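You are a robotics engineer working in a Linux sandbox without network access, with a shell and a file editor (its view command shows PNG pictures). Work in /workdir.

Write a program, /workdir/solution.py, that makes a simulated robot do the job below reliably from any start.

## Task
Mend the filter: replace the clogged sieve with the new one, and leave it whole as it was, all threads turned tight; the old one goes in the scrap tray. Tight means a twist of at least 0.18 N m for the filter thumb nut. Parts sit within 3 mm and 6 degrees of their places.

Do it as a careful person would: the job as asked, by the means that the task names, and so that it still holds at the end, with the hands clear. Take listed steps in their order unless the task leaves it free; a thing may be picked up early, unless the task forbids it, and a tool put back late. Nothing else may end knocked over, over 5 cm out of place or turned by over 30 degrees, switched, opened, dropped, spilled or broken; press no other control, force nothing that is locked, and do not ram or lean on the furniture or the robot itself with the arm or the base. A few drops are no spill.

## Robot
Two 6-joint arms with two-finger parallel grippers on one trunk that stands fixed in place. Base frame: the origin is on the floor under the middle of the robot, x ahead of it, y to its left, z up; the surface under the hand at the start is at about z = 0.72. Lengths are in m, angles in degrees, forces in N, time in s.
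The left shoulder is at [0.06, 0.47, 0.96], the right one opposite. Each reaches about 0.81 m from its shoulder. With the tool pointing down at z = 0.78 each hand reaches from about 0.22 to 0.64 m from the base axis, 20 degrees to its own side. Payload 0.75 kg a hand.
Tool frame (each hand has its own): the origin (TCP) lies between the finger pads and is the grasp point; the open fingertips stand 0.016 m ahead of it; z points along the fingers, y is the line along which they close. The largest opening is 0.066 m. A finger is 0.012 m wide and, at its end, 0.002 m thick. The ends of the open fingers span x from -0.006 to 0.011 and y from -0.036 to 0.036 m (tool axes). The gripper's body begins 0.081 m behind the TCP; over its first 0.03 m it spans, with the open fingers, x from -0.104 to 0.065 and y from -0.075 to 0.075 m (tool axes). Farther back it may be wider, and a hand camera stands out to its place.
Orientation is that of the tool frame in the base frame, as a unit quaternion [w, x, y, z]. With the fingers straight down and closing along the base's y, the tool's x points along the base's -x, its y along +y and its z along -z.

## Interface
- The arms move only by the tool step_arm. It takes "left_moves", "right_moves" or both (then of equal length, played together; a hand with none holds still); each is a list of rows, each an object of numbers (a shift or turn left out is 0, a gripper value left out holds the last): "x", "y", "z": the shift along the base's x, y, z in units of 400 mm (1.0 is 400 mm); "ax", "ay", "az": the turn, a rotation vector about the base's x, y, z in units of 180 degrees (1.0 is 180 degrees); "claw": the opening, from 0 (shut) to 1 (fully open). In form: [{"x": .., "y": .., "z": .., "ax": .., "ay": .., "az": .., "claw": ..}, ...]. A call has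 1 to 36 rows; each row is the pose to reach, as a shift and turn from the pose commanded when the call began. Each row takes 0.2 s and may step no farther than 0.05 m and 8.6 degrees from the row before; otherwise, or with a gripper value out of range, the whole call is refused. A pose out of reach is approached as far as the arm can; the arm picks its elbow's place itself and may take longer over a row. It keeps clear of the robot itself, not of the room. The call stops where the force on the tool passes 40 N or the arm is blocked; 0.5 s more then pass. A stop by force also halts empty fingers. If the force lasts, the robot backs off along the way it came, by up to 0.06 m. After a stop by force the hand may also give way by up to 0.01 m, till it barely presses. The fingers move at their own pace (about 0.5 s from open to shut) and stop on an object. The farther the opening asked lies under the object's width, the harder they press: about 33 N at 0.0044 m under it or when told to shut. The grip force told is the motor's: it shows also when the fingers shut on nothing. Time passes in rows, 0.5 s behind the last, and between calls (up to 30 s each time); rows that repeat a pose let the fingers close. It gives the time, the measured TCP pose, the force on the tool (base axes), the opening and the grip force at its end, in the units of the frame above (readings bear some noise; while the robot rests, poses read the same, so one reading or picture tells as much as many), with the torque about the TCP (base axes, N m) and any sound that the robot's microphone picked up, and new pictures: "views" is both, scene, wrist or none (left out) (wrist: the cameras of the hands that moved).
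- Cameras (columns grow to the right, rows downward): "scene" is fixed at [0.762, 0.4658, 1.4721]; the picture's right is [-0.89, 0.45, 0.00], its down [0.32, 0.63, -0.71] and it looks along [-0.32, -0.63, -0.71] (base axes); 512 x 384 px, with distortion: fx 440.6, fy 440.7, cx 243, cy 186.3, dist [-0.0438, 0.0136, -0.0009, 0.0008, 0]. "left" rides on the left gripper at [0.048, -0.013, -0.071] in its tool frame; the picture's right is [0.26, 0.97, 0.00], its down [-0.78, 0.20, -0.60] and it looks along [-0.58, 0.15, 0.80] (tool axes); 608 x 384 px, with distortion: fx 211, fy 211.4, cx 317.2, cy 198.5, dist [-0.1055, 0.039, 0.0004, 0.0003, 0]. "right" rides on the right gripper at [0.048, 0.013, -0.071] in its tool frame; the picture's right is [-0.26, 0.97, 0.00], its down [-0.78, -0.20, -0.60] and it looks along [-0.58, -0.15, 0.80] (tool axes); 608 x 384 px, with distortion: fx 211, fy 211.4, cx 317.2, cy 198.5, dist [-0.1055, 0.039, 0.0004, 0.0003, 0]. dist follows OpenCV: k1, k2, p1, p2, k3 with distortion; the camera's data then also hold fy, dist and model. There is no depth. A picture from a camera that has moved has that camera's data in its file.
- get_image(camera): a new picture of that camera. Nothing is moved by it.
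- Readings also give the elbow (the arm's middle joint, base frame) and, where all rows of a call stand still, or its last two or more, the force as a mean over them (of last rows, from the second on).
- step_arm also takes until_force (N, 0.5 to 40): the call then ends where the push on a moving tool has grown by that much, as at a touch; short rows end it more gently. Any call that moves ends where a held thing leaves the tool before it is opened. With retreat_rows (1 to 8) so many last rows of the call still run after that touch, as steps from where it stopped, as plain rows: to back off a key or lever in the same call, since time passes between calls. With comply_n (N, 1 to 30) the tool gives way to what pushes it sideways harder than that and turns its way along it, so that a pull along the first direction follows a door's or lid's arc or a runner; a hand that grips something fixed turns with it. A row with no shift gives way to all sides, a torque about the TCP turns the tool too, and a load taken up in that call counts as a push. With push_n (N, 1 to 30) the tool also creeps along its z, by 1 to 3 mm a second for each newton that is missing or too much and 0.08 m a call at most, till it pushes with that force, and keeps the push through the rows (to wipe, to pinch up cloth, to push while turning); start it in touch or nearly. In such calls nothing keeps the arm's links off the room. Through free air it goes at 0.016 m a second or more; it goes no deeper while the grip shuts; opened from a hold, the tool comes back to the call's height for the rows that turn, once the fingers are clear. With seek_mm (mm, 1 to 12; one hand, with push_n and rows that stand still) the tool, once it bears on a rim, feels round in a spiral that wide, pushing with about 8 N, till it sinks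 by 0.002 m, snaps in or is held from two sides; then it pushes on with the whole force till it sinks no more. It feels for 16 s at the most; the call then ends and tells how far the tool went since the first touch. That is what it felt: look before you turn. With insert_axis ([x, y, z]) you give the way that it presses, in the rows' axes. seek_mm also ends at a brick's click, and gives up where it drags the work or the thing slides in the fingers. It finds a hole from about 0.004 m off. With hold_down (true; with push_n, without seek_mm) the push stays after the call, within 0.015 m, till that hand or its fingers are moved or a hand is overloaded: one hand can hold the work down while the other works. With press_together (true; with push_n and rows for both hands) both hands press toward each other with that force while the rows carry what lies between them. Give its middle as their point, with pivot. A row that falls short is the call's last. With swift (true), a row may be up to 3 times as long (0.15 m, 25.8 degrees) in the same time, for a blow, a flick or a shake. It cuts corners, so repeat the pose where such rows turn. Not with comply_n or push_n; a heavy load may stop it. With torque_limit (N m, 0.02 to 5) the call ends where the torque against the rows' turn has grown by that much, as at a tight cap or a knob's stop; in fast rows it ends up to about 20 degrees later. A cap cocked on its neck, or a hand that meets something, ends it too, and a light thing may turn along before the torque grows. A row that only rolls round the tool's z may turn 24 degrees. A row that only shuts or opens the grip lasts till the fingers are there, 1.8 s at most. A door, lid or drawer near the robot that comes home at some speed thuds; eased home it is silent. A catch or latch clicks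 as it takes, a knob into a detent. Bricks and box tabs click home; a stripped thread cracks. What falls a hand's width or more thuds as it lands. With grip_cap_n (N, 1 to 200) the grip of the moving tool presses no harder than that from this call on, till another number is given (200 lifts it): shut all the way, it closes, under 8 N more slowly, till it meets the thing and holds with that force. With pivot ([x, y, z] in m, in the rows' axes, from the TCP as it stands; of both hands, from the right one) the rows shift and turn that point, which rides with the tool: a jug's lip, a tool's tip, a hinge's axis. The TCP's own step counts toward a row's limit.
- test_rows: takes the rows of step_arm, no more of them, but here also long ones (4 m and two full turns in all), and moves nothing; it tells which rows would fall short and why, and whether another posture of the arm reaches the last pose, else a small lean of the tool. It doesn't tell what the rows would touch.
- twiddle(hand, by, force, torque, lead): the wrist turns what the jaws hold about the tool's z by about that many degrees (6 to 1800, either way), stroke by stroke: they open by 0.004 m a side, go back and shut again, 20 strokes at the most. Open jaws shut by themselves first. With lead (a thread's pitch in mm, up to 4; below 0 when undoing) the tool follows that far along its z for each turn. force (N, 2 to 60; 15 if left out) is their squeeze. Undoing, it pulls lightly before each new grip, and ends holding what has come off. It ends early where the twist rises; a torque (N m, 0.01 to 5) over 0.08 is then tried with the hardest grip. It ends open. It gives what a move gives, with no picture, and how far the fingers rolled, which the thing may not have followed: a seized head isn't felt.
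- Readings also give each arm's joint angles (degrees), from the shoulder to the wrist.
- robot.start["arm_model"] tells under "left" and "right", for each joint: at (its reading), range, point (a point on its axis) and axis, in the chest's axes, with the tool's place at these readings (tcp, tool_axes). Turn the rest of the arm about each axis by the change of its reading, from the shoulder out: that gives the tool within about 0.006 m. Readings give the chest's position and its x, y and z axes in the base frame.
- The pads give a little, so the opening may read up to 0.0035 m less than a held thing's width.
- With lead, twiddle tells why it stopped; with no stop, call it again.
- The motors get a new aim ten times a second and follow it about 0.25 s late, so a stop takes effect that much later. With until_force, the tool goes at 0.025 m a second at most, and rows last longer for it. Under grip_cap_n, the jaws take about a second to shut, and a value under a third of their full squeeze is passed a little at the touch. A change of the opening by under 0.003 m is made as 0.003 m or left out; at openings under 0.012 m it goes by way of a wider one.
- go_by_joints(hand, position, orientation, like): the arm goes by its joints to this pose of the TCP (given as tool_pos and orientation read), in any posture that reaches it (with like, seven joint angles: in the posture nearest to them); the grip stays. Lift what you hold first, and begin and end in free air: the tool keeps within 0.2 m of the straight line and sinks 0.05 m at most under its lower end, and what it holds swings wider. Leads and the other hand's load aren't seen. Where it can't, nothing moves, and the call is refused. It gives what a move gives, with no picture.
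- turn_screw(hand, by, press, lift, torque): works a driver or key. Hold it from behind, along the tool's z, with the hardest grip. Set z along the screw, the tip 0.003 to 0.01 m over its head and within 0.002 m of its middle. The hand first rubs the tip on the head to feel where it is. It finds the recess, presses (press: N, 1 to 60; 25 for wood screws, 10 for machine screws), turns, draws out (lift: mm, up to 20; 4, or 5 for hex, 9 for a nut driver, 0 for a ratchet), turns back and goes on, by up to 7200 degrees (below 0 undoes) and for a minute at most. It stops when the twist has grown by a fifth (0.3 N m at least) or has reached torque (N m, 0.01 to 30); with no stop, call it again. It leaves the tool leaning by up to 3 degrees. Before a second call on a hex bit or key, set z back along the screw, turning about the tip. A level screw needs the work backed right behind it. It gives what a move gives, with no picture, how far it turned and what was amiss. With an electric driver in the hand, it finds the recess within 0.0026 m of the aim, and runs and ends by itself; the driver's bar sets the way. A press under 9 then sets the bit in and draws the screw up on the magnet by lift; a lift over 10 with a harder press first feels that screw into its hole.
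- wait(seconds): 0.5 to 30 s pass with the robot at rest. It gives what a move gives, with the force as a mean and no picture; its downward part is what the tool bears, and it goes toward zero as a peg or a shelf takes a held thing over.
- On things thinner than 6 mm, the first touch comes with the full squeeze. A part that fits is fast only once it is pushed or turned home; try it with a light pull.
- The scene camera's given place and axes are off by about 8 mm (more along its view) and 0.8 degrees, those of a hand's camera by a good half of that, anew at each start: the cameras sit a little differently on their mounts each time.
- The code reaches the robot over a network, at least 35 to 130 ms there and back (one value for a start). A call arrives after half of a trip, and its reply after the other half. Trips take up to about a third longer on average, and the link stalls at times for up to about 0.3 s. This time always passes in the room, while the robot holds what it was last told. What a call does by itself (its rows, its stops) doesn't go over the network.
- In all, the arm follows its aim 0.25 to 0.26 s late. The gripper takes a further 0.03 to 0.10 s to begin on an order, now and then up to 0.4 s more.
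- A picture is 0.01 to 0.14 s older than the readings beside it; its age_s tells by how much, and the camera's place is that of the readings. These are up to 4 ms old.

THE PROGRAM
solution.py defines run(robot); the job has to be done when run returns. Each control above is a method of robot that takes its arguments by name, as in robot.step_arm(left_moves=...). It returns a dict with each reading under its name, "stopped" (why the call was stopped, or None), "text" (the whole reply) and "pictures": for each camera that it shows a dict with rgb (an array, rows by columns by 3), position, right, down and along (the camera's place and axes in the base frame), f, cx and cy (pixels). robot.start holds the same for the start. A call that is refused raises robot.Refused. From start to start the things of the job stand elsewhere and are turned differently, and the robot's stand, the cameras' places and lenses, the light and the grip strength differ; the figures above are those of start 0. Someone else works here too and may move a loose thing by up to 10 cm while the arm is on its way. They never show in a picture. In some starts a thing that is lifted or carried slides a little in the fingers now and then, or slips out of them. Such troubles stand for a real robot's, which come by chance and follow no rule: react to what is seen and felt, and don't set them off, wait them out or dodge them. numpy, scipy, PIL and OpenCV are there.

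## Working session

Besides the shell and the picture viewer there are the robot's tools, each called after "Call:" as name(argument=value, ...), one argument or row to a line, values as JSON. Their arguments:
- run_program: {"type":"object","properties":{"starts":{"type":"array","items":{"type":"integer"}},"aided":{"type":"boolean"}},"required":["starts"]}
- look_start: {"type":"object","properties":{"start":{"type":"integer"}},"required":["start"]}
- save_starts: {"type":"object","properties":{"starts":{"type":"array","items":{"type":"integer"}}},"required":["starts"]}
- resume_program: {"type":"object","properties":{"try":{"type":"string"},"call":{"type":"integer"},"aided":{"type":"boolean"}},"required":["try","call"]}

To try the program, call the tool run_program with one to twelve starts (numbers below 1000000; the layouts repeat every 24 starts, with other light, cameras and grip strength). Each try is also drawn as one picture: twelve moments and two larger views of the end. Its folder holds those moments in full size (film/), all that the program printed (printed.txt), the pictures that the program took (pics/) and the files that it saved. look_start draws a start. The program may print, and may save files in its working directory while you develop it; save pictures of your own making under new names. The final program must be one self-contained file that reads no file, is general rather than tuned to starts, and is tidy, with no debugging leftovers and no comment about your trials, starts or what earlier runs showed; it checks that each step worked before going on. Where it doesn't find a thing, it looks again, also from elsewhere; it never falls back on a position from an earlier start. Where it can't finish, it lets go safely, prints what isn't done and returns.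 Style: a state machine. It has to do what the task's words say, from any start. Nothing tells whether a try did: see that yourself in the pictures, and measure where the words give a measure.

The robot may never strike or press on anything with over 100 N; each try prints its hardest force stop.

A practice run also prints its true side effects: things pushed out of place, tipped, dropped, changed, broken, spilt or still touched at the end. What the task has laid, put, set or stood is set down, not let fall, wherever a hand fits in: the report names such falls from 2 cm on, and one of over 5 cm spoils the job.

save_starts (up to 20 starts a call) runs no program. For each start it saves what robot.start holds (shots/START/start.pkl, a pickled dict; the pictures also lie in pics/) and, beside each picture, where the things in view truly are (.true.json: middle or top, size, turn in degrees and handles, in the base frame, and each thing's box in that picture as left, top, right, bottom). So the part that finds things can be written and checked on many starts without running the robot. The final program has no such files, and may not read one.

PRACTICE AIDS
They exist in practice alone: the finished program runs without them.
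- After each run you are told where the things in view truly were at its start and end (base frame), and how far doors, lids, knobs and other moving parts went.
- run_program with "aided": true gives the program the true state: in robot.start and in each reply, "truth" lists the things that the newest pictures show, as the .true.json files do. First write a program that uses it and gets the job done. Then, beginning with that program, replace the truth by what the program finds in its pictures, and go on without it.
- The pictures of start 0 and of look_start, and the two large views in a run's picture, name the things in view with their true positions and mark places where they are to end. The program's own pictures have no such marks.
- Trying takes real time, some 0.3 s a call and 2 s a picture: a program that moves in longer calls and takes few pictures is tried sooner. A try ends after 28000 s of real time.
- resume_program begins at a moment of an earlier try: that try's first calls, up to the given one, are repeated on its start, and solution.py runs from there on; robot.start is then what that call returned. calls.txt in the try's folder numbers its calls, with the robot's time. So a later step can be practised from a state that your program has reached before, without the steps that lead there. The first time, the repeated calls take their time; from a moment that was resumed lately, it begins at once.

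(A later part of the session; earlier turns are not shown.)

```bash
cd /workdir && cat src/20_vision.py src/30_parts.py
```

```text
# --------------------------------------------------------------------------------------
# Vision: edge models of the things are fitted to the pictures.
# --------------------------------------------------------------------------------------

RED, CYAN, BLUE, YELLOW, DARK, LIGHT, CREAM = range(7)
HUES = np.array([(1, -0.5, -0.5), (-1, 0.5, 0.5), (-0.5, -0.5, 1), (0.5, 0.5, -1),
                 (-0.33, -0.33, -0.33), (0.33, 0.33, 0.33), (1.5, 0, -0.6)], np.float32)


class Shot:
    """A picture, balanced so that the board is white, and the pose of its camera."""

    def __init__(self, picture):
        self.focal = np.array([picture["f"], picture.get("fy", picture["f"])])
        self.centre = np.array([picture["cx"], picture["cy"]])
        self.dist = np.array(picture.get("dist", np.zeros(5)), float)
        left, _, right = np.linalg.svd(
            np.array([picture["right"], picture["down"], picture["along"]]).T)
        self.camera = pose(left @ right, picture["position"])
        rgb = np.asarray(picture["rgb"], np.float32)
        smooth = cv2.blur(rgb, (5, 5)).reshape(-1, 3)
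        grey = smooth[smooth.min(1) >= 0.72 * smooth.max(1)]
        level = grey.sum(1)
        low, high = np.percentile(level, [75, 96])
        white = np.median(grey[(level >= low) & (level <= high)], axis=0)
        self.image = cv2.GaussianBlur(rgb / np.maximum(white, 40), (0, 0), 0.6)
        self.size = np.array(self.image.shape[1::-1])
        self.hidden = np.zeros(self.image.shape[:2], bool)
        self._slopes = {}

    def pixels(self, points):
        """Pixels of points given in the camera's frame."""
        x = points[..., :2] / np.maximum(points[..., 2:], 1e-3)
        a, b = x[..., :1], x[..., 1:]
        r = a * a + b * b
        k1, k2, p1, p2, k3 = self.dist
        skew = np.concatenate([2 * p1 * a * b + p2 * (r + 2 * a * a),
                               p1 * (r + 2 * b * b) + 2 * p2 * a * b], -1)
        return (x * (1 + r * (k1 + r * (k2 + r * k3))) + skew) * self.focal + self.centre

    def project(self, points):
        return self.pixels(apply(inverse(self.camera), points))

    def on_plane(self, pixels, height):
        """Where the rays through the pixels meet a level plane."""
        pixels = np.asarray(pixels, float)
        ray = np.concatenate([(pixels - self.centre) / self.focal,
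                              np.ones(pixels.shape[:-1] + (1,))], -1)
        for _ in range(15):
            ray[..., :2] += 0.8 * (pixels - self.pixels(ray)) / self.focal
        ray = ray @ self.camera[:3, :3].T
        eye = self.camera[:3, 3]
        return eye + ray * (height - eye[2]) / np.minimum(ray[..., 2:], -1e-3)

    def index(self, pixels):
        """Rows, columns and whether each pixel is in plain view."""
        inside = ((pixels > 3) & (pixels < self.size - 4)).all(-1)
        cell = np.clip(pixels + 0.5, 0, self.size - 1).astype(int)
        return cell[..., 1], cell[..., 0], inside & ~self.hidden[cell[..., 1], cell[..., 0]]

    def colours(self, pixels):
        pixels = np.clip(pixels, -1e4, 1e4).astype(np.float32)
        return cv2.remap(self.image, pixels[..., 0], pixels[..., 1], cv2.INTER_CUBIC,
                         borderMode=cv2.BORDER_REPLICATE)

    def slopes(self, blur):
        """Slopes of each hue, scaled so that they equal the contrast of a step."""
        if blur not in self._slopes:
            hues = cv2.GaussianBlur(self.image, (0, 0), blur) @ HUES.T
            hues *= 2.5 * float(np.hypot(blur, 1.2))
            self._slopes[blur] = np.gradient(hues, axis=1), np.gradient(hues, axis=0)
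        return self._slopes[blur]

    def hide(self, points, margin):
        """Leave out what lies behind the convex hull of these points."""
        hull = cv2.convexHull(self.project(points).clip(-3000, 3000).astype(np.int32))
        mask = cv2.fillConvexPoly(np.zeros(self.hidden.shape, np.uint8), hull, 1)
        self.hidden |= cv2.dilate(mask, np.ones((2 * margin + 1,) * 2, np.uint8)) > 0


def circle(radius, x=0.0, count=36):
    angles = (np.arange(count) + 0.5) * 2 * np.pi / count
    return np.c_[x + radius * np.cos(angles), radius * np.sin(angles)]


def oblong(half_x, half_y, radius, count=4):
    corners = [(1, 1), (-1, 1), (-1, -1), (1, -1)]
    return np.array([(sx * (half_x - radius) + radius * np.cos(angle),
                      sy * (half_y - radius) + radius * np.sin(angle))
                     for k, (sx, sy) in enumerate(corners)
                     for angle in (np.linspace(0, 1, count) + k) * np.pi / 2])


class Prism:
    """An upright convex solid. `far`, `near`, `foot` and `side` give the hue that falls off
    outwards across the far and near top edge, the near bottom edge and the outline's sides."""

    def __init__(self, outline, bottom, top, far=None, near=None, foot=None, side=None,
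                 opaque=True, step=0.003):
        self.outline, self.bottom, self.top, self.step = outline, bottom, top, step
        self.far, self.near, self.foot, self.side, self.opaque = far, near, foot, side, opaque
        sides = np.roll(outline, -1, 0) - outline
        self.along = np.c_[unit(sides), np.zeros(len(sides))]
        self.out = np.cross(self.along, UP)
        counts = np.maximum(1, np.round(np.linalg.norm(sides, axis=1) / step)).astype(int)
        self.face = np.repeat(np.arange(len(sides)), counts)
        parts = np.concatenate([(np.arange(n) + 0.5) / n for n in counts])
        self.rim = outline[self.face] + sides[self.face] * parts[:, None]
        self.normals = np.r_[self.out, [UP, -UP]]
        self.offsets = np.r_[(self.out[:, :2] * outline).sum(1), top, -bottom]

    def edges(self, eye):
        """Points, tangents, outward directions and hue of each edge as seen from `eye`."""
        facing = self.out @ eye > self.offsets[:-2]
        front = facing[self.face]
        for chosen, height, hue in ((~front, self.top, self.far), (front, self.top, self.near),
                                    (front, self.bottom, self.foot)):
            if hue is not None and chosen.any():
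                face = self.face[chosen]
                yield (np.c_[self.rim[chosen], np.full(len(face), height)],
                       self.along[face], self.out[face], hue)
        if self.side is not None:
            heights = np.arange(self.bottom + self.step / 2, self.top, self.step)
            ones = np.ones((len(heights), 1))
            for k in np.nonzero(facing != np.roll(facing, 1))[0]:
                yield (np.c_[ones * self.outline[k], heights], ones * UP,
                       ones * unit(self.out[k] + self.out[k - 1]), self.side)

    def covers(self, eye, points, grow=0.0):
        """Whether the solid stands between the eye and each point."""
        rays = points - eye
        rates = rays @ self.normals.T
        times = (self.offsets + grow - self.normals @ eye) / np.where(rates == 0, 1e-12, rates)
        end = 1 - 0.0015 / np.linalg.norm(rays, axis=1)
        return (np.where(rates < 0, times, 0).max(1)
                < np.minimum(np.where(rates >= 0, times, 1).min(1), end))

    def distance(self, points):
        return (points @ self.normals.T - self.offsets).max(-1)


class Line:
    """A straight edge that is always in view."""
    opaque = False

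    def __init__(self, start, end, outward, hue, count):
        ones = np.ones((count, 1))
        self.edge = (np.linspace(start, end, count), ones * unit(np.subtract(end, start)),
                     ones * outward, hue)

    def edges(self, eye):
        yield self.edge


@dataclass
class Fit:
    pose: np.ndarray
    quality: float          # the share of the model's edge that was found, 0 to 1
    count: int              # edge points in view
    information: np.ndarray  # inverse covariance of a twist in the model's frame


def spread(shifts, turns, frame=np.eye(4)):
    """Columns of twists that span how far a pose may be off along and about `frame`'s axes."""
    columns = np.zeros((6, 6))
    columns[:3, :3] = frame[:3, :3] * shifts
    columns[3:, 3:] = frame[:3, :3] * turns
    columns[:3, 3:] = np.cross(frame[:3, 3], np.radians(columns[3:, 3:]).T).T
    return columns


def visible_edges(shot, model, place, others=(), masked=True):
    """The model's edge points in view, with their pixels, normals in the picture and hues."""
    seen = inverse(shot.camera) @ place
    eye = inverse(seen)[:3, 3]
    pieces = []
    for solid in model:
        for points, along, out, hue in solid.edges(eye):
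            free = np.ones(len(points), bool)
            for other in model:
                if other is not solid and other.opaque and solid.opaque:
                    free &= ~other.covers(eye, points + 0.0005 * out)
            pieces.append((points[free], along[free], out[free], np.full(free.sum(), hue)))
    if not pieces:
        return np.zeros((0, 3)), np.zeros((0, 2)), np.zeros((0, 2)), np.zeros(0, int)
    points, along, out, hues = (np.concatenate(piece) for piece in zip(*pieces))
    pixels = shot.pixels(apply(seen, points))
    normals = unit(shot.pixels(apply(seen, points + 1e-4 * along)) - pixels) @ [[0, -1], [1, 0]]
    outward = shot.pixels(apply(seen, points + 1e-4 * out)) - pixels
    normals *= np.sign((outward * normals).sum(1))[:, None]
    free = apply(seen, points)[:, 2] > 0.02
    if masked:
        free &= shot.index(pixels)[2]
    for solids, where in others:
        into = inverse(where) @ place
        for solid in solids:
            if solid.opaque:
                free &= ~solid.covers(apply(into, eye), apply(into, points), 0.001)
    return points[free], pixels[free], normals[free], hues[free]


def nearest_edges(shot, pixels, normals, hues, reach):
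    """Offset along each normal, and strength, of the best edge within `reach` pixels."""
    steps = np.arange(-reach - 1, reach + 1.01, 0.5)
    profile = (shot.colours(pixels[:, None] + normals[:, None] * steps[:, None])
               * HUES[hues][:, None]).sum(2)
    fall = profile[:, :-2] - profile[:, 2:]
    before, middle, after, steps = fall[:, :-2], fall[:, 1:-1], fall[:, 2:], steps[2:-2]
    peaks = np.where((middle >= before) & (middle >= after), np.maximum(middle, 0), 0)
    best = (np.sqrt(peaks) * np.exp(-0.5 * (steps / reach) ** 2)).argmax(1)
    at = np.arange(len(pixels)), best
    curve = np.minimum(before[at] - 2 * middle[at] + after[at], -1e-6)
    return steps[best] + 0.5 * np.clip(0.5 * (before[at] - after[at]) / curve, -1, 1), peaks[at]


def hunt(shot, model, place, doubt, others=(), seed=0, size=500):
    """A coarse search over the poses that `doubt` allows; returns their coefficients."""
    random = np.random.default_rng(seed)
    points, _, normals, hues = visible_edges(shot, model, place, others, masked=False)
    if len(points) < 8:
        return np.zeros(6)
    some = random.permutation(len(points))[:160]
    points, normals, hues = points[some], normals[some], hues[some]
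    seen = inverse(shot.camera) @ place
    trials = random.normal(size=(4 * size, 6))
    trials[0] = 0
    for blur, jitter in ((4, 0.15), (4, 0.1), (2.5, 0.08), (2.5, 0.05), (2.5, 0.04),
                         (1.2, 0.03), (1.2, 0.02), (1.2, 0.0)):
        twists = trials @ doubt.T
        moved = points @ from_vector(twists[:, 3:]).transpose(0, 2, 1) + twists[:, None, :3]
        rows, columns, free = shot.index(shot.pixels(apply(seen, moved)))
        right, down = shot.slopes(blur)
        fall = -(right[rows, columns, hues] * normals[:, 0]
                 + down[rows, columns, hues] * normals[:, 1])
        scores = np.where(free, np.tanh(fall / 0.15), 0.2).mean(1) - 0.004 * (trials ** 2).sum(1)
        elite = trials[np.argsort(-scores)[:size // 12]]
        a, b, c = elite[random.integers(len(elite), size=(3, size))]
        trials = a + 0.5 * (b - c) + jitter * random.normal(size=(size, 6))
        trials[:len(elite)] = elite
    return trials[0]


def refine(shot, model, place, doubt, others=(), start=np.zeros(6), reaches=(6, 4, 3, 3, 3)):
    """Pull the model's edges onto the picture's, within what `doubt` allows."""
    state = np.array(start, float)
    for reach in reaches:
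        current = place @ twist(doubt @ state)
        points, pixels, normals, hues = visible_edges(shot, model, current, others)
        if len(points) < 8:
            return Fit(current, 0.0, len(points), np.zeros((6, 6)))
        offsets, strength = nearest_edges(shot, pixels, normals, hues, reach)
        rates = np.stack([((shot.project(apply(current @ twist(step), points)) - pixels)
                           * normals).sum(1) / step.sum()
                          for step in np.diag([1e-5] * 3 + [1e-3] * 3)], 1)
        trust = np.clip(strength / 0.06, 0, 1) * (strength > 0.012)
        scaled, change = rates @ doubt, np.zeros(6)
        for _ in range(6):
            weights = trust / (1 + ((offsets - scaled @ change) / (0.25 * reach)) ** 2) ** 2
            change = np.linalg.solve(scaled.T @ (scaled * weights[:, None]) + np.eye(6),
                                     scaled.T @ (weights * offsets) - state)
        state += change
    misses = offsets - scaled @ change
    quality = (np.clip(strength / 0.04, 0, 1) * np.exp(-0.5 * (misses / 0.8) ** 2)).mean()
    return Fit(place @ twist(doubt @ state), float(quality), len(points),
               rates.T @ (rates * weights[:, None]))


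def locate(shot, model, place, doubt, others=(), hunts=1, enough=0.75):
    """The best fit near `place`: by refining first, then after coarse searches."""
    best = refine(shot, model, place, doubt, others)
    for seed in range(hunts):
        if best.quality >= enough and best.count >= 30:
            break
        fit = refine(shot, model, place, doubt, others,
                     hunt(shot, model, place, doubt, others, seed))
        best = max(best, fit, key=lambda f: f.quality * min(f.count, 30))
    return best


# --------------------------------------------------------------------------------------
# Search: the pictures' colours are laid out on a level plane and matched with outlines.
# --------------------------------------------------------------------------------------

def ramp(values, low, high):
    return np.clip((values - low) / (high - low), 0, 1)


def likeness(colours, name):
    """How much each colour is like the named one, from 0 to 1."""
    level = colours.mean(-1)
    r, g, b = np.moveaxis(colours, -1, 0) / (3 * level + 0.15)
    if name == "red":
        return ramp(r - np.maximum(g, b), 0.1, 0.2) * ramp(g - b, 0.14, 0.08)
    if name == "yellow":
        return ramp(np.minimum(r, g) - b, 0.1, 0.18) * ramp(r - g, 0.16, 0.1)
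    if name == "brown":
        return ramp(g - b, 0.03, 0.07) * ramp(r - g, 0.03, 0.07) * ramp(level, 0.7, 0.55)
    if name == "blue":
        return ramp(b - g, 0.12, 0.2)
    if name == "table":
        return ramp(b - r, 0.07, 0.14)
    if name == "glass":
        return ramp(g - r, 0.012, 0.035) * ramp(b - r, 0.15, 0.11) * ramp(level, 0.45, 0.6)
    neutral = ramp(np.ptp([r, g, b], axis=0), 0.1, 0.05)
    if name == "black":
        return ramp(level, 0.5, 0.35) * neutral
    return ramp(level, 0.5, 0.7) * neutral


class Plan:
    """A square grid of cells round a point, seen from above."""

    def __init__(self, middle, half, cell):
        self.cell = cell
        steps = np.arange(-half, half + cell / 2, cell)
        self.xy = np.asarray(middle)[:2] + np.stack(np.meshgrid(steps, steps), -1)

    def paint(self, shots, height, name):
        """Likeness to a colour of what the pictures show at each cell, and where they show it."""
        total, count = np.zeros((2,) + self.xy.shape[:2], np.float32)
        points = np.concatenate([self.xy, np.full(total.shape + (1,), height)], -1)
        for shot in shots:
            seen = apply(inverse(shot.camera), points)
            pixels = shot.pixels(seen).clip(-1e4, 1e4)
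            shown = shot.index(pixels)[2] & (seen[..., 2] > 0.02)
            total += shown * likeness(shot.colours(pixels).clip(0), name)
            count += shown
        return total / np.maximum(count, 1), count > 0

    def peaks(self, scores, yaws, height, count, apart=0.02):
        """The best poses, with their scores, in a stack of one score map for each yaw."""
        best, which, found = np.max(scores, 0), np.argmax(scores, 0), []
        for _ in range(count):
            at = np.unravel_index(best.argmax(), best.shape)
            found.append((float(best[at]), pose(rot_z(yaws[which[at]]), (*self.xy[at], height))))
            best[np.linalg.norm(self.xy - self.xy[at], axis=-1) < apart] = -9
        return found

    def match(self, inside, outside, block, band, yaws):
        """Score maps for a block's outline, with `inside` in it and `outside` in a band round it."""
        half = self.cell * np.ceil((np.hypot(block.half_x, block.half_y) + band) / self.cell)
        xy = Plan((0, 0), half, self.cell).xy
        scores = []
        for yaw in yaws:
            gap = block.level_gap(xy @ rot_z(yaw)[:2, :2])
            masks = (gap < 0) & (gap > -3 * band), (gap > 0) & (gap < band)
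            scores.append(sum(cv2.filter2D(evidence.astype(np.float32), -1, mask / mask.sum(),
                                           borderType=cv2.BORDER_CONSTANT)
                              for evidence, mask in zip((inside, outside), masks)) / 2)
        return np.array(scores)


# --------------------------------------------------------------------------------------
# The things. Each has its origin in the middle of its foot.
# --------------------------------------------------------------------------------------

BOARD_TOP, TABLE_TOP = 0.728, 0.72
STUD_X, STUD_TOP = 0.06, 0.105
TIP = 0.016                                 # the fingertips stand this far ahead of the TCP


@dataclass
class Block:
    """An upright box with round corners: the room that a thing takes."""
    half_x: float
    half_y: float
    radius: float
    bottom: float
    top: float
    x: float = 0.0

    def level_gap(self, xy):
        over = np.abs(xy - (self.x, 0)) - (self.half_x - self.radius, self.half_y - self.radius)
        return (np.linalg.norm(np.maximum(over, 0), axis=-1)
                + np.minimum(over.max(-1), 0) - self.radius)

    def gap(self, points):
        level = self.level_gap(points[..., :2])
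        height = np.maximum(points[..., 2] - self.top, self.bottom - points[..., 2])
        return np.where((level > 0) & (height > 0), np.hypot(level, height),
                        np.maximum(level, height))

    def points(self):
        """Points on its top and down its sides."""
        xy = np.stack(np.meshgrid(*(np.linspace(-half, half, int(half / 0.005) + 2)
                                    for half in (self.half_x, self.half_y))), -1).reshape(-1, 2)
        gaps = self.level_gap(xy + (self.x, 0))
        edge = np.r_[xy[np.abs(gaps) < 1e-6], oblong(self.half_x, self.half_y, self.radius)]
        layers = [(xy[gaps < -1e-6], self.top)]
        layers += [(edge, z) for z in np.arange(self.top, self.bottom, -0.015)]
        return np.concatenate([np.c_[xy, np.full(len(xy), z)] for xy, z in layers]) + (self.x, 0, 0)


def drum(radius, bottom, top, x=0.0):
    return Block(radius, radius, radius, bottom, top, x)


def rim(radius, height, far=None, near=None):
    return Prism(circle(radius, count=24), height - 1e-4, height, far, near, opaque=False)


def moved(model, x=0.0, z=0.0):
    return [Prism(s.outline + (x, 0), s.bottom + z, s.top + z, s.far, s.near, s.foot, s.side,
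                  s.opaque, s.step) for s in model]


@dataclass(eq=False)
class Kind:
    model: list             # its edges
    holes: list             # more edges, which show while nothing passes through it
    bulk: list              # the room that it takes
    colour: str
    patch: float            # the height at which its colour fills its outline
    width: float = 0.0      # between the fingers
    tips: float = 0.0       # the height of the fingertips when it is held
    force: float = 33.0     # of the grip
    gates: tuple = ()       # heights over the board at which its foot enters something
    seat: float = 0.0       # the height of its foot over the board when it is fitted

    @property
    def round(self):
        return self.bulk[0].half_x == self.bulk[0].half_y

    @property
    def opening(self):
        return self.width + 0.018


def sieve(colour):
    return Kind([Prism(circle(0.0193), 0, 0.022, far=YELLOW, foot=YELLOW, side=YELLOW),
                 Prism(circle(0.0058, count=16), 0.022, 0.0525, far=YELLOW, side=YELLOW)], [],
                [drum(0.02, 0, 0.023), drum(0.006, 0, 0.054)], colour, 0.018,
                width=0.012, tips=0.031, gates=(0.0415,), seat=0.016)


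OLD_SIEVE, NEW_SIEVE = sieve("brown"), sieve("yellow")
RING = Kind([Prism(circle(0.0234), 0.0054, 0.0147, far=BLUE, foot=BLUE, side=BLUE)],
            [rim(0.0065, 0.016, YELLOW, YELLOW)], [drum(0.0235, 0, 0.016)], "blue", 0.014,
            width=0.047, tips=0.0045, force=20, gates=(0.070, 0.0415), seat=0.039)
DOME = Kind([Prism(circle(0.0283, count=24), 0, 0.056, foot=LIGHT, opaque=False, step=0.01),
             Prism(circle(0.0108), 0.06, 0.0745, far=CREAM, foot=CREAM, side=CREAM)], [],
            [drum(0.0285, 0, 0.06), drum(0.011, 0, 0.076)], "glass", 0.04,
            width=0.022, tips=0.063, gates=(0.055, 0.0415), seat=0.016)
BAR = Kind([Prism(oblong(0.0748, 0.0158, 0.010), 0.0016, 0.0112, far=DARK, foot=DARK)],
           [rim(0.0122, 0.0107, near=LIGHT), rim(0.0122, 0.0013, far=LIGHT)],
           [Block(0.075, 0.016, 0.01, 0, 0.012)], "black", 0.01,
           width=0.032, tips=0.003, gates=(STUD_TOP, 0.092), seat=0.076)
NUT = Kind([Prism(circle(0.0133), 0.0045, 0.0138, far=RED, foot=RED, side=RED)],
           [rim(0.004, 0.015, CYAN, CYAN)], [drum(0.014, 0, 0.015)], "red", 0.012,
           width=0.027, tips=0.004, gates=(STUD_TOP,), seat=0.088)
TRAY = Kind([Prism(oblong(0.0645, 0.0545, 0.012), 0.02, 0.025, far=RED, near=RED, opaque=False)],
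            [], [Block(0.065, 0.055, 0.012, 0, 0.025)], "red", 0.022)
TRAY_FLOOR = 0.004
BOARD = Block(0.29, 0.16, 0.001, -0.008, 0)

PLATE = [Prism(oblong(0.0849, 0.0449, 0.002, 2), 0, 0.014, far=DARK)]
STUDS = [Prism(circle(0.004, x, 12), 0.014, STUD_TOP) for x in (-STUD_X, STUD_X)]
CUP = [Prism(circle(0.030), 0.014, 0.0146, far=DARK, near=DARK),
       Prism(circle(0.0252), 0.0146, 0.0415, far=LIGHT, foot=LIGHT),
       rim(0.0212, 0.0415, DARK, DARK)]
HOUSING_BULK = [Block(0.085, 0.045, 0.002, 0, 0.014), Block(0.036, 0.068, 0.002, 0, 0.014),
                drum(0.0255, 0, 0.0415), drum(0.004, 0, STUD_TOP, -STUD_X),
                drum(0.004, 0, STUD_TOP, STUD_X)]
UNDER_BAR = [Prism(circle(0.0285), 0.016, 0.070), Prism(circle(0.0109), 0.076, 0.090, far=LIGHT)]


def spot_filter(shot, middle, half):
    """Likely poses of the whole filter: two red nuts on a black bar with a white knob."""
    plan, yaws, scores = Plan(middle, half, 0.003), np.arange(0, 180, 5), []
    maps = {name: cv2.GaussianBlur(plan.paint([shot], BOARD_TOP + 0.093, name)[0], (0, 0), 1.3)
            for name in ("red", "black", "white")}
    marks = [("red", -0.06), ("black", -0.03), ("white", 0.0), ("black", 0.03), ("red", 0.06)]
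    for yaw in yaws:
        along = rot_z(yaw)[:2, :1] / plan.cell
        scores.append(np.prod([0.1 + cv2.warpAffine(maps[name], np.c_[np.eye(2), -x * along],
                                                    maps[name].shape) for name, x in marks], 0))
    return plan.peaks(scores, yaws, BOARD_TOP, 3, 0.04)


def spot_board(shots, housing):
    """The white board under the housing; its y points away from the robot."""
    plan, yaws = Plan(housing[:3, 3], 0.48, 0.005), np.arange(-180, 0, 1.5)
    white = plan.paint(shots, BOARD_TOP - 0.002, "white")[0]
    table = plan.paint(shots, BOARD_TOP - 0.002, "table")[0]
    scores = plan.match(white - table, table - 0.5 * white, BOARD, 0.014, yaws)
    for yaw, score in zip(yaws, scores):
        score[BOARD.level_gap((housing[:2, 3] - plan.xy) @ rot_z(yaw)[:2, :2]) > -0.03] = -9
    return plan.peaks(scores, yaws, BOARD_TOP, 1)[0]


def spot(shots, kind, middle, half, allowed):
    """Likely poses of a thing that stands on the board, where `allowed` admits them."""
    plan = Plan(middle, half, min(kind.bulk[0].half_y / 8, 0.004))
    colour, shown = plan.paint(shots, BOARD_TOP + kind.patch, kind.colour)
    yaws = [0] if kind.round else np.arange(0, 180, 5)
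    scores = plan.match(np.where(shown, 1.6 * colour, 0.4), shown * -0.8 * colour + 0.4,
                        kind.bulk[0], 0.6 * kind.bulk[0].half_y, yaws)
    return plan.peaks(np.where(allowed(plan.xy), scores, -9), yaws, BOARD_TOP, 3)


def finger_corners(side, opening, back):
    """The four corners of a finger's cross-section at a distance `back` from its tip."""
    inner = opening / 2
    return np.array([(x, side * y, TIP - back)
                     for x in (-0.0014 - 0.365 * back, 0.0081 + 0.213 * back)
                     for y in (inner, inner + 0.0028 + 0.413 * back)])


def hand_gap(points, opening):
    """The least distance of points, given in the tool's frame, from fingers, camera and body."""
    x, y, back = points[:, 0], np.abs(points[:, 1]), TIP - points[:, 2]
    aside = y - opening / 2
    solids = [(-back, back - 0.1, x - 0.0081 - 0.213 * back, -0.0014 - 0.365 * back - x,
               -aside, 0.92 * (aside - 0.0028 - 0.413 * back)),
              (0.07 - back, back - 0.15, np.abs(x - 0.05) - 0.03, y - 0.04),
              (0.097 - back, back - 0.15, x - 0.065, -0.104 - x, y - 0.075),
              (0.127 - back, back - 0.3, np.abs(x) - 0.104, y - 0.107)]
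    return min(np.max(solid, 0).min() for solid in solids)


def finger_edges(opening):
    lines = []
    for side in (-1, 1):
        tip, low, high = (finger_corners(side, opening, back) for back in (0, 0.002, 0.03))
        lines += [Line(tip[0] + (0.0015, 0, 0), tip[2] - (0.0025, 0, 0), UP, DARK, 6),
                  Line(low[0], high[0] + (0, side * 0.0031, 0), (-1, 0, 0), DARK, 12),
                  Line(low[3], high[3], (1, side, 0), DARK, 12)]
    return lines
```

```bash
cd /workdir && cat src/50_scene.py
```

```text
# --------------------------------------------------------------------------------------
# The scene: where everything is believed to be, and the ways to move a part.
# --------------------------------------------------------------------------------------

PINCH = 0.011                               # things are held this far ahead of the TCP
CAMERA_CORNER = (0.08, 0, -0.054)           # the first of the hand to meet the board when it leans
LEANS = (0, 2, 4, 6, 9, 12, 15, 20, 25, 30, 35, 40)
LOOSE, HELD, FITTED, THREADED, TIGHT = range(5)


@dataclass(eq=False)
class Part:
    name: str
    kind: Kind
    state: int
    x: float = 0.0              # where its seat lies along the housing
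    rise: float = 0.0           # how far over its seat it sits
    pose: np.ndarray = None     # where it stands while it is loose, if that is known
    berth: np.ndarray = None    # the place on the board that is kept free for it

    @property
    def fitted(self):
        return self.state >= FITTED


@dataclass
class Stance:
    """One way to hold a part at a place."""
    cost: float = np.inf
    arm: Arm = None
    place: np.ndarray = None    # the part's pose
    hold: np.ndarray = None     # the tool's pose in the part's frame

    def __lt__(self, other):
        return self.cost < other.cost


def holding(kind, lean):
    dip = (TIP - PINCH) * np.cos(np.radians(lean)) + 0.008 * np.sin(np.radians(lean))
    return hand_pose((0, 0, kind.tips + dip), 0, lean) @ shift(z=-PINCH)


def grid(*axes):
    return np.stack(np.meshgrid(*axes), -1).reshape(-1, len(axes))


def shortage(room, wanted):
    return np.maximum(1 - room / wanted, 0) ** 2


class Scene:
    def __init__(self):
        self.housing = self.board = None
        self.tray = Part("scrap tray", TRAY, LOOSE)
        self.old = Part("clogged sieve", OLD_SIEVE, FITTED)
        self.new = Part("new sieve", NEW_SIEVE, LOOSE)
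        self.ring = Part("baffle ring", RING, FITTED)
        self.dome = Part("filter dome", DOME, FITTED)
        self.bar = Part("clamp bar", BAR, FITTED)
        self.nuts = [Part("thumb nut", NUT, TIGHT, x) for x in (-STUD_X, STUD_X)]
        self.cover = [self.ring, self.dome, self.bar] + self.nuts
        self.parts = [self.tray, self.old, self.new] + self.cover

    def seat(self, part):
        return self.housing @ shift(part.x, 0, part.kind.seat + part.rise)

    def where(self, part):
        return self.seat(part) if part.fitted else part.pose

    def in_tray(self, place, inset=0.0):
        return (self.tray.pose is not None and place is not None and
                TRAY.bulk[0].level_gap(apply(inverse(self.tray.pose), place[:3, 3])[:2]) < -inset)

    def housing_model(self, without=None):
        """The edges of the housing and of the parts that show on it."""
        shown = [part for part in self.parts if part.fitted and part is not without]
        if self.bar in shown:
            model, shown = UNDER_BAR, [part for part in shown if part.kind in (BAR, NUT)]
        elif self.dome.fitted:
            model, shown = [], [part for part in shown if part is self.dome]
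        else:
            model = CUP[:1] if self.ring.fitted else CUP
        return sum((moved(part.kind.model, part.x, part.kind.seat + part.rise) for part in shown),
                   PLATE + STUDS + model)

    def occluders(self, without=None):
        return [(part.kind.model, self.where(part)) for part in self.parts
                if part is not without and self.where(part) is not None]

    def obstacles(self, without=None):
        """Points on all that the hand could meet: the things and the leaflet behind the board."""
        if self.board is None:
            return np.zeros((1, 3))
        things = [(HOUSING_BULK, self.housing)]
        things += [(part.kind.bulk, self.where(part)) for part in self.parts
                   if part is not without and self.where(part) is not None]
        leaflet = grid(np.arange(-0.3, 0.31, 0.03), [0.195], np.arange(0, 0.27, 0.02))
        leaflet[:, 1] += 0.36 * leaflet[:, 2]
        return np.concatenate([apply(place, block.points()) for bulk, place in things
                               for block in bulk] + [apply(self.board, leaflet)])

    def vacant(self, xy, part):
        """Whether a part could stand at these places, on or beside the board."""
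        def level_gap(block, place):
            return block.level_gap((xy - place[:2, 3]) @ place[:2, :2])

        others = [(HOUSING_BULK[0], self.housing)]
        others += [(other.kind.bulk[0], other.pose) for other in self.parts
                   if other is not part and other.state == LOOSE and other.pose is not None
                   and (other is not self.tray or part.kind is NUT)]
        return np.all([level_gap(BOARD, self.board) < 0.05]
                      + [level_gap(*other) > 0.005 for other in others], 0)


class Planner:
    """Plans the move of one part through the scene as it stands."""

    def __init__(self, scene, arms, part):
        self.scene, self.arms, self.part, self.kind = scene, arms, part, part.kind
        self.obstacles = scene.obstacles(part)
        self.flips = [pose(rot_z(yaw)) for yaw in ([0] if self.kind.round else [0, 180])]

    def stance(self, arm, place, hold, lift=0.02):
        """The best of the part's turns that look alike, for this hold."""
        best = Stance()
        behind = apply(hold, (0, 0, -WRIST_TO_TCP))
        wrist = place[:3, 3] + (0, 0, behind[2]) - arm.shoulder
        if np.hypot(np.hypot(*wrist[:2]) - np.hypot(*behind[:2]), wrist[2]) > REACH + 0.02:
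            return best
        near = self.obstacles[(self.obstacles[:, 2] > place[2, 3] + self.kind.tips - 0.001)
                              & (np.linalg.norm(self.obstacles - place[:3, 3], axis=1) < 0.35)]
        for yaw in range(0, 360, 12 if self.kind.round else 360):
            turned = place @ pose(rot_z(yaw))
            tool = turned @ hold
            if (arm.reaches(shift(z=lift) @ tool) and arm.reaches(tool)
                    and apply(tool, CAMERA_CORNER)[2] > BOARD_TOP + 0.015):
                gap = hand_gap(apply(inverse(tool), near), self.kind.opening)
                cost = (6 * shortage(gap, 0.02) + abs(arm.joints(tool)[5]) / 180
                        + shortage(REACH - arm.stretch(tool), 0.03))
                if gap > 0.002:
                    best = min(best, Stance(cost, arm, turned, hold))
        return best

    def at_seat(self, arm, hold):
        seat = self.scene.seat(self.part)
        return self.stance(arm, seat, hold, BOARD_TOP + self.kind.gates[0] + 0.006 - seat[2, 3])

    def in_tray(self, arm, hold):
        return self.cheapest(arm, hold, [
            (20 * np.hypot(x, y), self.scene.tray.pose @ shift(x, y, TRAY_FLOOR))
            for x, y in grid([-0.03, 0, 0.03], [-0.02, 0, 0.02])], 0.035)

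    def on_board(self, arm, hold):
        return self.cheapest(arm, hold, self.spots, 0.02)

    def berth(self, arm):
        """A place on the board to keep free for the part."""
        stances = [(lean, self.on_board(arm, holding(self.kind, lean))) for lean in (0, 12)]
        return min(replace(stance, cost=stance.cost + lean / 6) for lean, stance in stances).place

    def cheapest(self, arm, hold, places, lift):
        best = Stance()
        for cost, place in sorted(places, key=lambda entry: entry[0]):
            if cost + 0.2 > best.cost:
                break
            stance = self.stance(arm, place, hold, lift)
            best = min(best, replace(stance, cost=cost + stance.cost))
        return best

    @cached_property
    def spots(self):
        """Free places on the board, with costs for crowding and for the way on from there."""
        scene, block, found = self.scene, self.kind.bulk[0], []
        goal = scene.tray.pose if self.part is scene.old else scene.seat(self.part)
        goal = scene.housing if goal is None else goal
        receiver = min(self.arms, key=lambda arm: arm.distance(goal))
        xy = grid(np.arange(-0.27, 0.271, 0.015), np.arange(-0.135, 0.136, 0.015))
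        taken = [self.obstacles[self.obstacles[:, 2] < BOARD_TOP + 0.11]]
        taken += [apply(other.berth, other.kind.bulk[0].points()) for other in scene.parts
                  if other is not self.part and other.berth is not None]
        low = apply(inverse(scene.board), np.concatenate(taken))[:, :2]
        low = np.unique(np.round(low / 0.005), axis=0) * 0.005
        for yaw in [0] if self.kind.round else range(0, 180, 15):
            turn = rot_z(yaw)[:2, :2]
            outline = oblong(block.half_x, block.half_y, block.radius) @ turn.T
            edges = -BOARD.level_gap(xy[:, None] + outline).max(1)
            rooms = block.level_gap((low - xy[:, None]) @ turn).min(1)
            for (x, y), edge, room in zip(xy, edges, rooms):
                place = scene.board @ pose(rot_z(yaw), (x, y, 0))
                if edge > 0.012 and room > 0.01:
                    beyond = np.maximum(receiver.distance(place) - np.array([0.58, 0.62]), 0)
                    cost = (8 * shortage(room, 0.04) + 4 * shortage(edge, 0.04)
                            + 6 * apart(place, goal) + beyond @ (15, 100))
                    found += [(cost, place @ flip) for flip in self.flips]
        return found

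    def pick(self, put):
        """The cheapest way to take the part with a hold that also serves `put`."""
        best = Stance()
        for lean, arm, flip in itertools.product(LEANS, self.arms, self.flips):
            if lean / 6 < best.cost:
                hold = flip @ holding(self.kind, lean)
                stance = (self.at_seat(arm, hold) if self.part.fitted
                          else self.stance(arm, self.part.pose, hold))
                if lean / 6 + stance.cost < best.cost:
                    cost = lean / 6 + stance.cost + put(arm, hold).cost
                    best = min(best, replace(stance, cost=cost))
        return best
```

```bash
cd /workdir && cat src/60_job.py
```

```text
# --------------------------------------------------------------------------------------
# The job: a state machine. Each state is a method that returns the next one.
# --------------------------------------------------------------------------------------

HOVER = 0.04
PITCH = 0.00125
STROKE = 165
MOST_SETBACKS = 25


class Setback(Exception):
    """A step did not come out as it should."""


class Job:
    def __init__(self, robot):
        self.robot, self.scene = robot, Scene()
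        self.arms = [Arm(robot, side) for side in ("left", "right")]
        self.arm = self.part = self.hold = None
        self.measured, self.setbacks = [], 0
        self.scene_offset = np.eye(4)

    def run(self, state):
        while state is not None:
            self.checkpoint(state)  # DEV
            try:
                state = state()
            except (Setback, Interrupted, self.robot.Refused) as trouble:
                print("Setback:", trouble)
                self.setbacks += 1
                state = self.recover if self.setbacks < MOST_SETBACKS else None

    # ---- moving

    def use(self, arm):
        """Make room for this arm."""
        for other in self.arms:
            if other is not arm:
                self.park(other)
        self.arm = arm
        return arm

    def park(self, arm):
        goal = hand_pose((0.3, 0.96 * arm.shoulder[1], 1.05), 0)
        if apart(arm.tool, goal) > 0.05:
            self.arm = arm
            self.travel(goal)

    def travel(self, goal):
        """Take the hand to a pose by the lowest way that clears everything."""
        arm, start = self.arm, self.arm.tool
        held = self.part if self.hold is not None else None
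        obstacles = self.scene.obstacles(held)

        def clearance(tool):
            gaps = [hand_gap(apply(inverse(tool), obstacles), max(arm.claw, arm.opening))]
            if held:
                points = apply(self.hold @ inverse(tool), obstacles)
                gaps += [block.gap(points).min() for block in held.kind.bulk]
            return min(gaps)

        for height in np.arange(min(start[2, 3], goal[2, 3]), 1.08, 0.008):
            up, over = (arm.near(shift(z=max(height - end[2, 3], 0)) @ end) for end in (start, goal))
            path = [arm.joints(up)] + arm.line(arm.joints(up), arm.joints(over), 0.015)
            if all(clearance(arm.tool_at(q)) > 0.014 for q in path):
                break
        if up[2, 3] - start[2, 3] > 0.003:
            arm.move(up)
        arm.move(over)
        if over[2, 3] - goal[2, 3] > 0.003:
            arm.move(arm.near(goal), pace=0.015)

    def approach(self, tool, above):
        """Go straight down to a pose, and steady the hand on the way."""
        self.arm.move(self.arm.near(shift(z=above) @ tool), pace=0.012)
        self.arm.settle(self.arm.near(shift(z=above) @ tool), 0.0015, 0.003, 2)
        self.arm.move(shift(z=0.002) @ tool, pace=0.008)

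    def lower(self, place):
        """Put the held part on what lies under `place`; returns how far over it it rests."""
        for depth in (0.004, 0.009):
            self.arm.move(shift(z=-depth) @ place @ self.hold, pace=0.004, free=False)
            over = self.held_pose()[2, 3] - place[2, 3]
            if over > 0.002 - depth:
                break
        return over

    def release(self):
        self.arm.grip(self.part.kind.opening)
        self.hold = None
        self.arm.move(self.arm.near(shift(z=HOVER) @ self.arm.tool), pace=0.01)

    # ---- seeing

    def look(self):
        return self.arm.hide_fingers(self.arm.look())

    def scene_shot(self):
        shot = Shot(self.robot.get_image(camera="scene")["pictures"]["scene"])
        shot.camera = self.scene_offset @ shot.camera
        return shot

    def held_pose(self):
        return self.arm.tool @ inverse(self.hold)

    def track(self, shot):
        """Correct the housing's pose, above all at the seat of the part in hand."""
        scene, part = self.scene, self.part
        point = (part.x, 0, part.kind.gates[0])
        held = [] if self.hold is None else [(part.kind.model, self.held_pose())]
        for far, hunts in ((1, 1), (4, 3), (20, 6)):
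            doubt = spread([0.002 * far, 0.002 * far, 0.0007], [0.3, 0.3, 1 + 0.5 * far],
                           shift(*point))
            fit = locate(shot, scene.housing_model(), scene.housing, doubt, held, hunts, 0.55)
            self.say("track", fit, scene.housing)  # DEV
            if fit.quality > 0.5 and fit.count > 50:
                scene.housing = levelled(fit.pose, point, BOARD_TOP)
                return
        raise Setback("the housing doesn't show as it should")

    def recognise(self, shot, part, guess):
        """The pose of a loose part if it stands upright near `guess`."""
        kind, scene = part.kind, self.scene
        point = (0, 0, kind.tips)
        fit = locate(shot, kind.model + kind.holes, guess,
                     spread([0.004, 0.004, 0.001], [0.5, 0.5, 3], shift(*point)),
                     scene.occluders(part) + [(PLATE + STUDS + CUP, scene.housing)])
        self.say("recognise " + part.name, fit, guess)  # DEV
        if fit.quality > 0.55 and fit.count >= 30:
            return levelled(fit.pose, point, guess[2, 3])

    def candidates(self, shots, part):
        scene = self.scene
        found = spot(shots, part.kind, scene.board[:3, 3], 0.38, lambda xy: scene.vacant(xy, part))
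        return [guess for score, guess in found if score > 0.55]

    def find(self, shot, part):
        """Look for a loose part where it was, then all over the picture."""
        place = None if part.pose is None else self.recognise(shot, part, part.pose)
        if place is None:
            for guess in self.candidates([shot], part):
                place = self.recognise(shot, part, guess)
                if place is not None:
                    break
        if place is not None:
            part.pose = place
        return place is not None

    def check_hold(self, shot):
        """See how the part lies in the fingers."""
        kind, pinch = self.part.kind, self.hold @ shift(z=PINCH)
        if abs(self.arm.opening - kind.width) > 0.004:
            raise Setback(f"the {self.part.name} has left the fingers")
        for doubt, hunts, needed in ((spread([0.0015, 0.0004, 0.001], [0.4, 1, 0.4], pinch), 1, 0.6),
                                     (spread([0.005, 0.0006, 0.005], [1, 8, 1], pinch), 3, 0.6)):
            fit = locate(shot, kind.model + kind.holes, self.held_pose(), doubt, (), hunts)
            self.say("hold", fit, self.held_pose())  # DEV
            if fit.quality > needed:
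                self.hold = inverse(fit.pose) @ self.arm.tool
                return

    # ---- states: getting to know the scene

    def find_filter(self):
        scene = self.scene
        shot = Shot(self.robot.start["pictures"]["scene"])
        score, place = spot_filter(shot, (0.48, 0.03), 0.42)[0]
        if score < 0.6:
            raise Setback("the filter doesn't show")
        scene.housing, scene.board = place, spot_board([shot], place)[1]
        return self.survey

    def survey(self):
        """Calibrate both arms on the filter, then map the board."""
        scene, rough = self.scene, self.scene.housing
        first, second = sorted(self.arms, key=lambda arm: arm.distance(rough))
        shots = self.measure(first, 0.1)
        self.scene_offset = shift(*(scene.housing - rough)[:3, 3])
        shots += self.measure(second, 0.0005)
        shots.append(self.scene_shot())
        scene.board = spot_board(shots, scene.housing)[1]
        for part in (scene.tray, scene.new):
            part.pose = next(iter(self.candidates(shots, part)), None)
        for part in (scene.bar, scene.ring, scene.dome):
            part.berth = Planner(scene, self.arms, part).berth(first)
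        return self.choose

    def measure(self, arm, leeway):
        """Calibrate an arm by looking at the filter from several sides; returns the pictures."""
        scene, model = self.scene, self.scene.housing_model()
        sightings, mounts, shots = [], [], []
        self.use(arm)
        for distance, roll, lean in ((0.15, 0, 0), (0.12, 70, 0), (0.12, 150, 0), (0.1, 0, 15),
                                     (0.12, -70, 0), (0.11, -150, 0), (0.1, 0, -8)):
            self.travel(arm.viewpoint(apply(scene.housing, (0, 0, 0.06)), distance, roll, lean))
            shot = arm.look()
            if len(mounts) < 4:
                shot.camera = inverse(arm.tool) @ shot.camera
                size = 1 if mounts else 2.5
                fit = locate(shot, finger_edges(arm.opening), np.eye(4), spread(
                    0.0024 * size, 0.25 * size, shift(*shot.camera[:3, 3])), hunts=3)
                self.say("fingers", fit, np.eye(4))  # DEV
                if fit.quality > 0.6:
                    mounts.append((inverse(shot.camera) @ fit.pose, fit.information))
                    scene.housing = arm.calibrate(sightings, mounts, scene.housing, leeway)
                shot.camera = arm.camera_at(arm.q)
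            shots.append((arm.hide_fingers(shot), arm.q))
            fit = self.sight_filter(shot, model, len(sightings) > 1)
            self.say("sight", fit, scene.housing)  # DEV
            if fit.quality > 0.62:
                sightings.append((arm.q, inverse(shot.camera) @ fit.pose, fit.information))
                scene.housing = arm.calibrate(sightings, mounts, scene.housing, leeway)
        if len(sightings) < 4 or not mounts:
            raise Setback(f"the {arm.side} hand's camera doesn't show the filter well enough")
        for shot, q in shots:
            shot.camera = arm.camera_at(q)
        return [shot for shot, _ in shots]

    def sight_filter(self, shot, model, trusted):
        housing, fits = self.scene.housing, []
        if trusted:
            frame = shift(*apply(inverse(housing), self.arm.tool[:3, 3]))
            fits.append(locate(shot, model, housing, spread(0.003, 1.2, frame), hunts=2))
        if not fits or fits[0].quality < 0.65:
            guess = spot_filter(shot, housing[:3, 3], 0.16)[0][1]
            if guess[:3, 0] @ housing[:3, 0] < 0:
                guess = guess @ pose(rot_z(180))
            doubt = spread([0.004, 0.004, 0.007], [3.5, 3.5, 3], shift(z=0.093))
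            fits.append(locate(shot, model, guess, doubt, hunts=5))
        return max(fits, key=lambda fit: fit.quality)

    def search(self):
        """Look for a loose part: from the scene camera, then from over the board."""
        scene, part = self.scene, self.part
        places = self.candidates([self.scene_shot()], part)
        places += [scene.board @ shift(x, y) for x in (0, -0.19, 0.19) for y in (-0.08, 0.08)]
        for place in places:
            arm = self.use(min(self.arms, key=lambda arm: arm.distance(place)))
            arm.claw = FULL_OPENING
            self.travel(arm.viewpoint(place[:3, 3], 0.16))
            if self.find(self.look(), part):
                return self.choose
        raise Setback(f"the {part.name} isn't to be found")

    # ---- states: deciding

    def choose(self):
        """The next step, by what is where."""
        scene = self.scene
        for self.part in (scene.tray, scene.new):
            if not self.part.fitted and self.part.pose is None:
                return self.search
        if scene.old.fitted:
            self.part = next(part for part in scene.cover[::-1] + [scene.old] if part.fitted)
            return self.take if self.part.state == FITTED else self.unscrew
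        if not scene.in_tray(scene.old.pose):
            self.part = scene.old
            return self.search if scene.old.pose is None else self.take
        for self.part in [scene.new] + scene.cover:
            if not self.part.fitted:
                return self.search if self.part.pose is None else self.take
            if self.part.kind is NUT and self.part.state == FITTED:
                return self.screw_on
        for self.part in scene.nuts:
            if self.part.state != TIGHT:
                return self.tighten
        return self.finish

    def recover(self):
        for arm in self.arms:
            arm.anchored = False
        return None

    def finish(self):
        for arm in self.arms:
            self.park(arm)

    # ---- states: moving parts

    def take(self):
        scene, part, kind = self.scene, self.part, self.part.kind
        planner, stance = Planner(scene, self.arms, part), Stance()
        if part is scene.old:
            stance, self.onward = planner.pick(planner.in_tray), self.scrap
        elif not scene.old.fitted and not part.fitted:
            stance, self.onward = planner.pick(planner.at_seat), self.fit
        if stance.arm is None:
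            stance, self.onward = planner.pick(planner.on_board), self.set_down
        if stance.arm is None:
            raise Setback(f"no hand can take the {part.name}")
        arm, believed = self.use(stance.arm), scene.where(part)
        arm.claw = kind.opening
        self.travel(shift(z=HOVER) @ stance.place @ stance.hold)
        shot = self.look()
        if part.fitted:
            self.track(shot)
        elif not self.find(shot, part):
            part.pose = None
            return self.choose
        change = scene.where(part) @ inverse(believed)
        if apart(change @ believed, believed) > 0.012:
            return self.choose
        if kind.round:
            change = shift(*(scene.where(part) - believed)[:3, 3])
        place = change @ stance.place
        tool = place @ stance.hold
        self.approach(tool, 0.018)
        arm.settle(tool, 0.001, 0.0008, 1.0, point=np.array([0, 0, PINCH]))
        hold = inverse(place) @ arm.tool
        if abs(arm.clamp(kind.force) - kind.width) > 0.004:
            raise Setback(f"the fingers missed the {part.name}")
        self.hold = hold @ shift(y=apply(inverse(hold), (0, 0, kind.tips))[1])
        lift = BOARD_TOP + kind.gates[0] + 0.008 - place[2, 3] if part.fitted else 0.02
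        arm.move(shift(z=0.009) @ tool, pace=0.004, free=False)
        if arm.tool[2, 3] - tool[2, 3] < 0.003:
            raise Setback(f"the {part.name} doesn't come up")
        part.state, part.pose = HELD, None
        arm.move(arm.near(shift(z=lift) @ tool), pace=0.008)
        return self.onward

    def set_down(self):
        return self.put(Planner(self.scene, self.arms, self.part).on_board(self.arm, self.hold))

    def scrap(self):
        return self.put(Planner(self.scene, self.arms, self.part).in_tray(self.arm, self.hold))

    def put(self, stance):
        arm, part = self.arm, self.part
        if stance.arm is None:
            raise Setback(f"there is no place for the {part.name}")
        self.travel(shift(z=HOVER) @ stance.place @ self.hold)
        self.check_hold(self.look())
        self.approach(shift(z=0.002) @ stance.place @ self.hold, 0.012)
        over = self.lower(stance.place)
        self.say("rests %.1f" % (over * 1e3))  # DEV
        part.state, part.berth = LOOSE, None
        part.pose = levelled(self.held_pose(), (0, 0, 0), stance.place[2, 3])
        self.release()
        if not self.scene.in_tray(part.pose) and not self.find(self.look(), part):
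            part.pose = None
        return self.choose

    def fit(self):
        scene, arm, part, kind = self.scene, self.arm, self.part, self.part.kind
        stance = Planner(scene, self.arms, part).at_seat(arm, self.hold)
        if stance.arm is None:
            return self.set_down
        turn = pose((inverse(scene.housing) @ stance.place)[:3, :3])

        def place(height):
            return scene.housing @ shift(part.x, 0, height) @ turn

        self.travel(place(kind.gates[0] + 0.02) @ self.hold)
        arm.move(arm.near(place(kind.gates[0] + 0.008) @ self.hold), pace=0.008)
        shot = self.look()
        self.check_hold(shot)
        self.track(shot)
        for gate in kind.gates:
            self.enter(place(gate))
        over = self.lower(place(kind.seat + part.rise))
        self.say("rests %.1f" % (over * 1e3))  # DEV
        if over > 0.003:
            raise Setback(f"the {part.name} doesn't go home")
        part.state = FITTED
        self.release()
        self.track(self.look())
        return self.choose

    def enter(self, gate):
        """Take the held part's foot down past a rim."""
        arm, foot = self.arm, inverse(self.hold)[:3, 3]
        for offset in np.r_[[(0, 0)] * 2, circle(0.001, count=6), circle(0.002, count=8)]:
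            goal = shift(*offset) @ gate @ self.hold
            arm.move(shift(z=0.003) @ goal, pace=0.006)
            arm.settle(shift(z=0.0025) @ goal, 0.0005, 0.0015, 0.8, point=foot)
            self.say("over gate", Fit(self.held_pose(), 0, 0, 0), gate)  # DEV
            arm.move(shift(z=-0.006) @ goal, pace=0.002, free=False)
            self.say("in gate", Fit(self.held_pose(), 0, 0, 0), gate)  # DEV
            if self.held_pose()[2, 3] < gate[2, 3] - (0.003 if self.part.kind is not RING or gate[2, 3] > .78 else 0.0015):
                return
        raise Setback(f"the {self.part.name} doesn't go in")

    # ---- states: the nuts

    def nut_pose(self, roll):
        """The pose in which the fingers hold the nut with the wrist at this roll."""
        arm, nut = self.arm, self.part
        point = apply(self.scene.seat(nut), (0, 0, NUT.tips + TIP - PINCH))
        tool = arm.near(hand_pose(point, heading(point - arm.shoulder)) @ shift(z=-PINCH), PINCH)
        dip = 0.02 * np.sin(np.radians(tilt(tool)))
        q = arm.joints(shift(z=max(dip + 0.002 - NUT.tips - nut.rise, 0)) @ tool)
        q[5] = roll
        return arm.tool_at(q)

    def go_to_nut(self, roll):
        seat = self.scene.seat(self.part)
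        arm = self.use(min(self.arms, key=lambda arm: arm.distance(seat)))
        arm.claw = NUT.opening
        self.travel(shift(z=HOVER) @ self.nut_pose(roll))
        self.track(self.look())
        self.approach(self.nut_pose(roll), 0.016)

    def grasp_nut(self, roll, force):
        arm = self.arm
        if abs(arm.q[5] - roll) > 20:
            arm.grip(NUT.opening)
            arm.move(shift(z=0.005) @ arm.tool)
            arm.grip(NUT.opening)
            arm.roll(roll)
        self.track(self.look())
        error = arm.settle(self.nut_pose(roll), 0.0007, 0.001, 1.5, point=np.array([0, 0, PINCH]))
        if abs(arm.clamp(force) - NUT.width) > 0.004:
            raise Setback("the fingers missed the nut")
        self.say("grasped %.1f" % error)  # DEV

    def nut_is_free(self):
        """Pull at the nut lightly."""
        arm, tool = self.arm, self.arm.tool
        arm.move(shift(z=0.007) @ tool, pace=0.004, free=False)
        self.say("pull %.1f" % ((arm.tool[2, 3] - tool[2, 3]) * 1e3))  # DEV
        if arm.tool[2, 3] - tool[2, 3] < 0.0035:
            return False
        arm.move(shift(z=-0.001) @ tool, pace=0.004, free=False)
        return True

    def leave_nut(self):
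        self.arm.grip(NUT.opening)
        self.arm.move(self.arm.near(shift(z=0.03) @ self.arm.tool), pace=0.01)

    def unscrew(self):
        nut = self.part
        self.go_to_nut(STROKE)
        for _ in range(14):
            self.grasp_nut(STROKE, 33 if nut.state == TIGHT else 14)
            if nut.state == TIGHT:
                self.arm.roll(STROKE - 40)
                self.say("broke")  # DEV
            for roll in (90, 0, -90):  # DEV
                self.arm.roll(roll, grip_cap_n=14.0)  # DEV
                self.say("roll", Fit(self.arm.tool, 0, 0, 0), self.nut_pose(roll))  # DEV
            self.arm.roll(-STROKE, grip_cap_n=14.0)
            nut.state, nut.rise = THREADED, min(nut.rise + PITCH * 2 * STROKE / 360, 0.008)
            if nut.rise > 0.0075 and self.nut_is_free():
                nut.state = FITTED
                self.leave_nut()
                return self.choose
        raise Setback("the nut doesn't come off")

    def screw_on(self):
        nut = self.part
        self.go_to_nut(-STROKE)
        for _ in range(9):
            self.grasp_nut(-STROKE, 10)
            for roll in np.linspace(-STROKE, STROKE, 7)[1:]:
                self.arm.roll(roll, torque_limit=0.25)
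                self.say("roll %.0f" % (roll - self.arm.q[5]), Fit(self.arm.tool, 0, 0, 0), self.nut_pose(roll))  # DEV
            nut.rise = max(nut.rise - PITCH * 2 * STROKE / 360, 0.0)
        return None

    def tighten(self):
        return None


def run(robot):
    job = Job(robot)
    job.run(job.find_filter)
```

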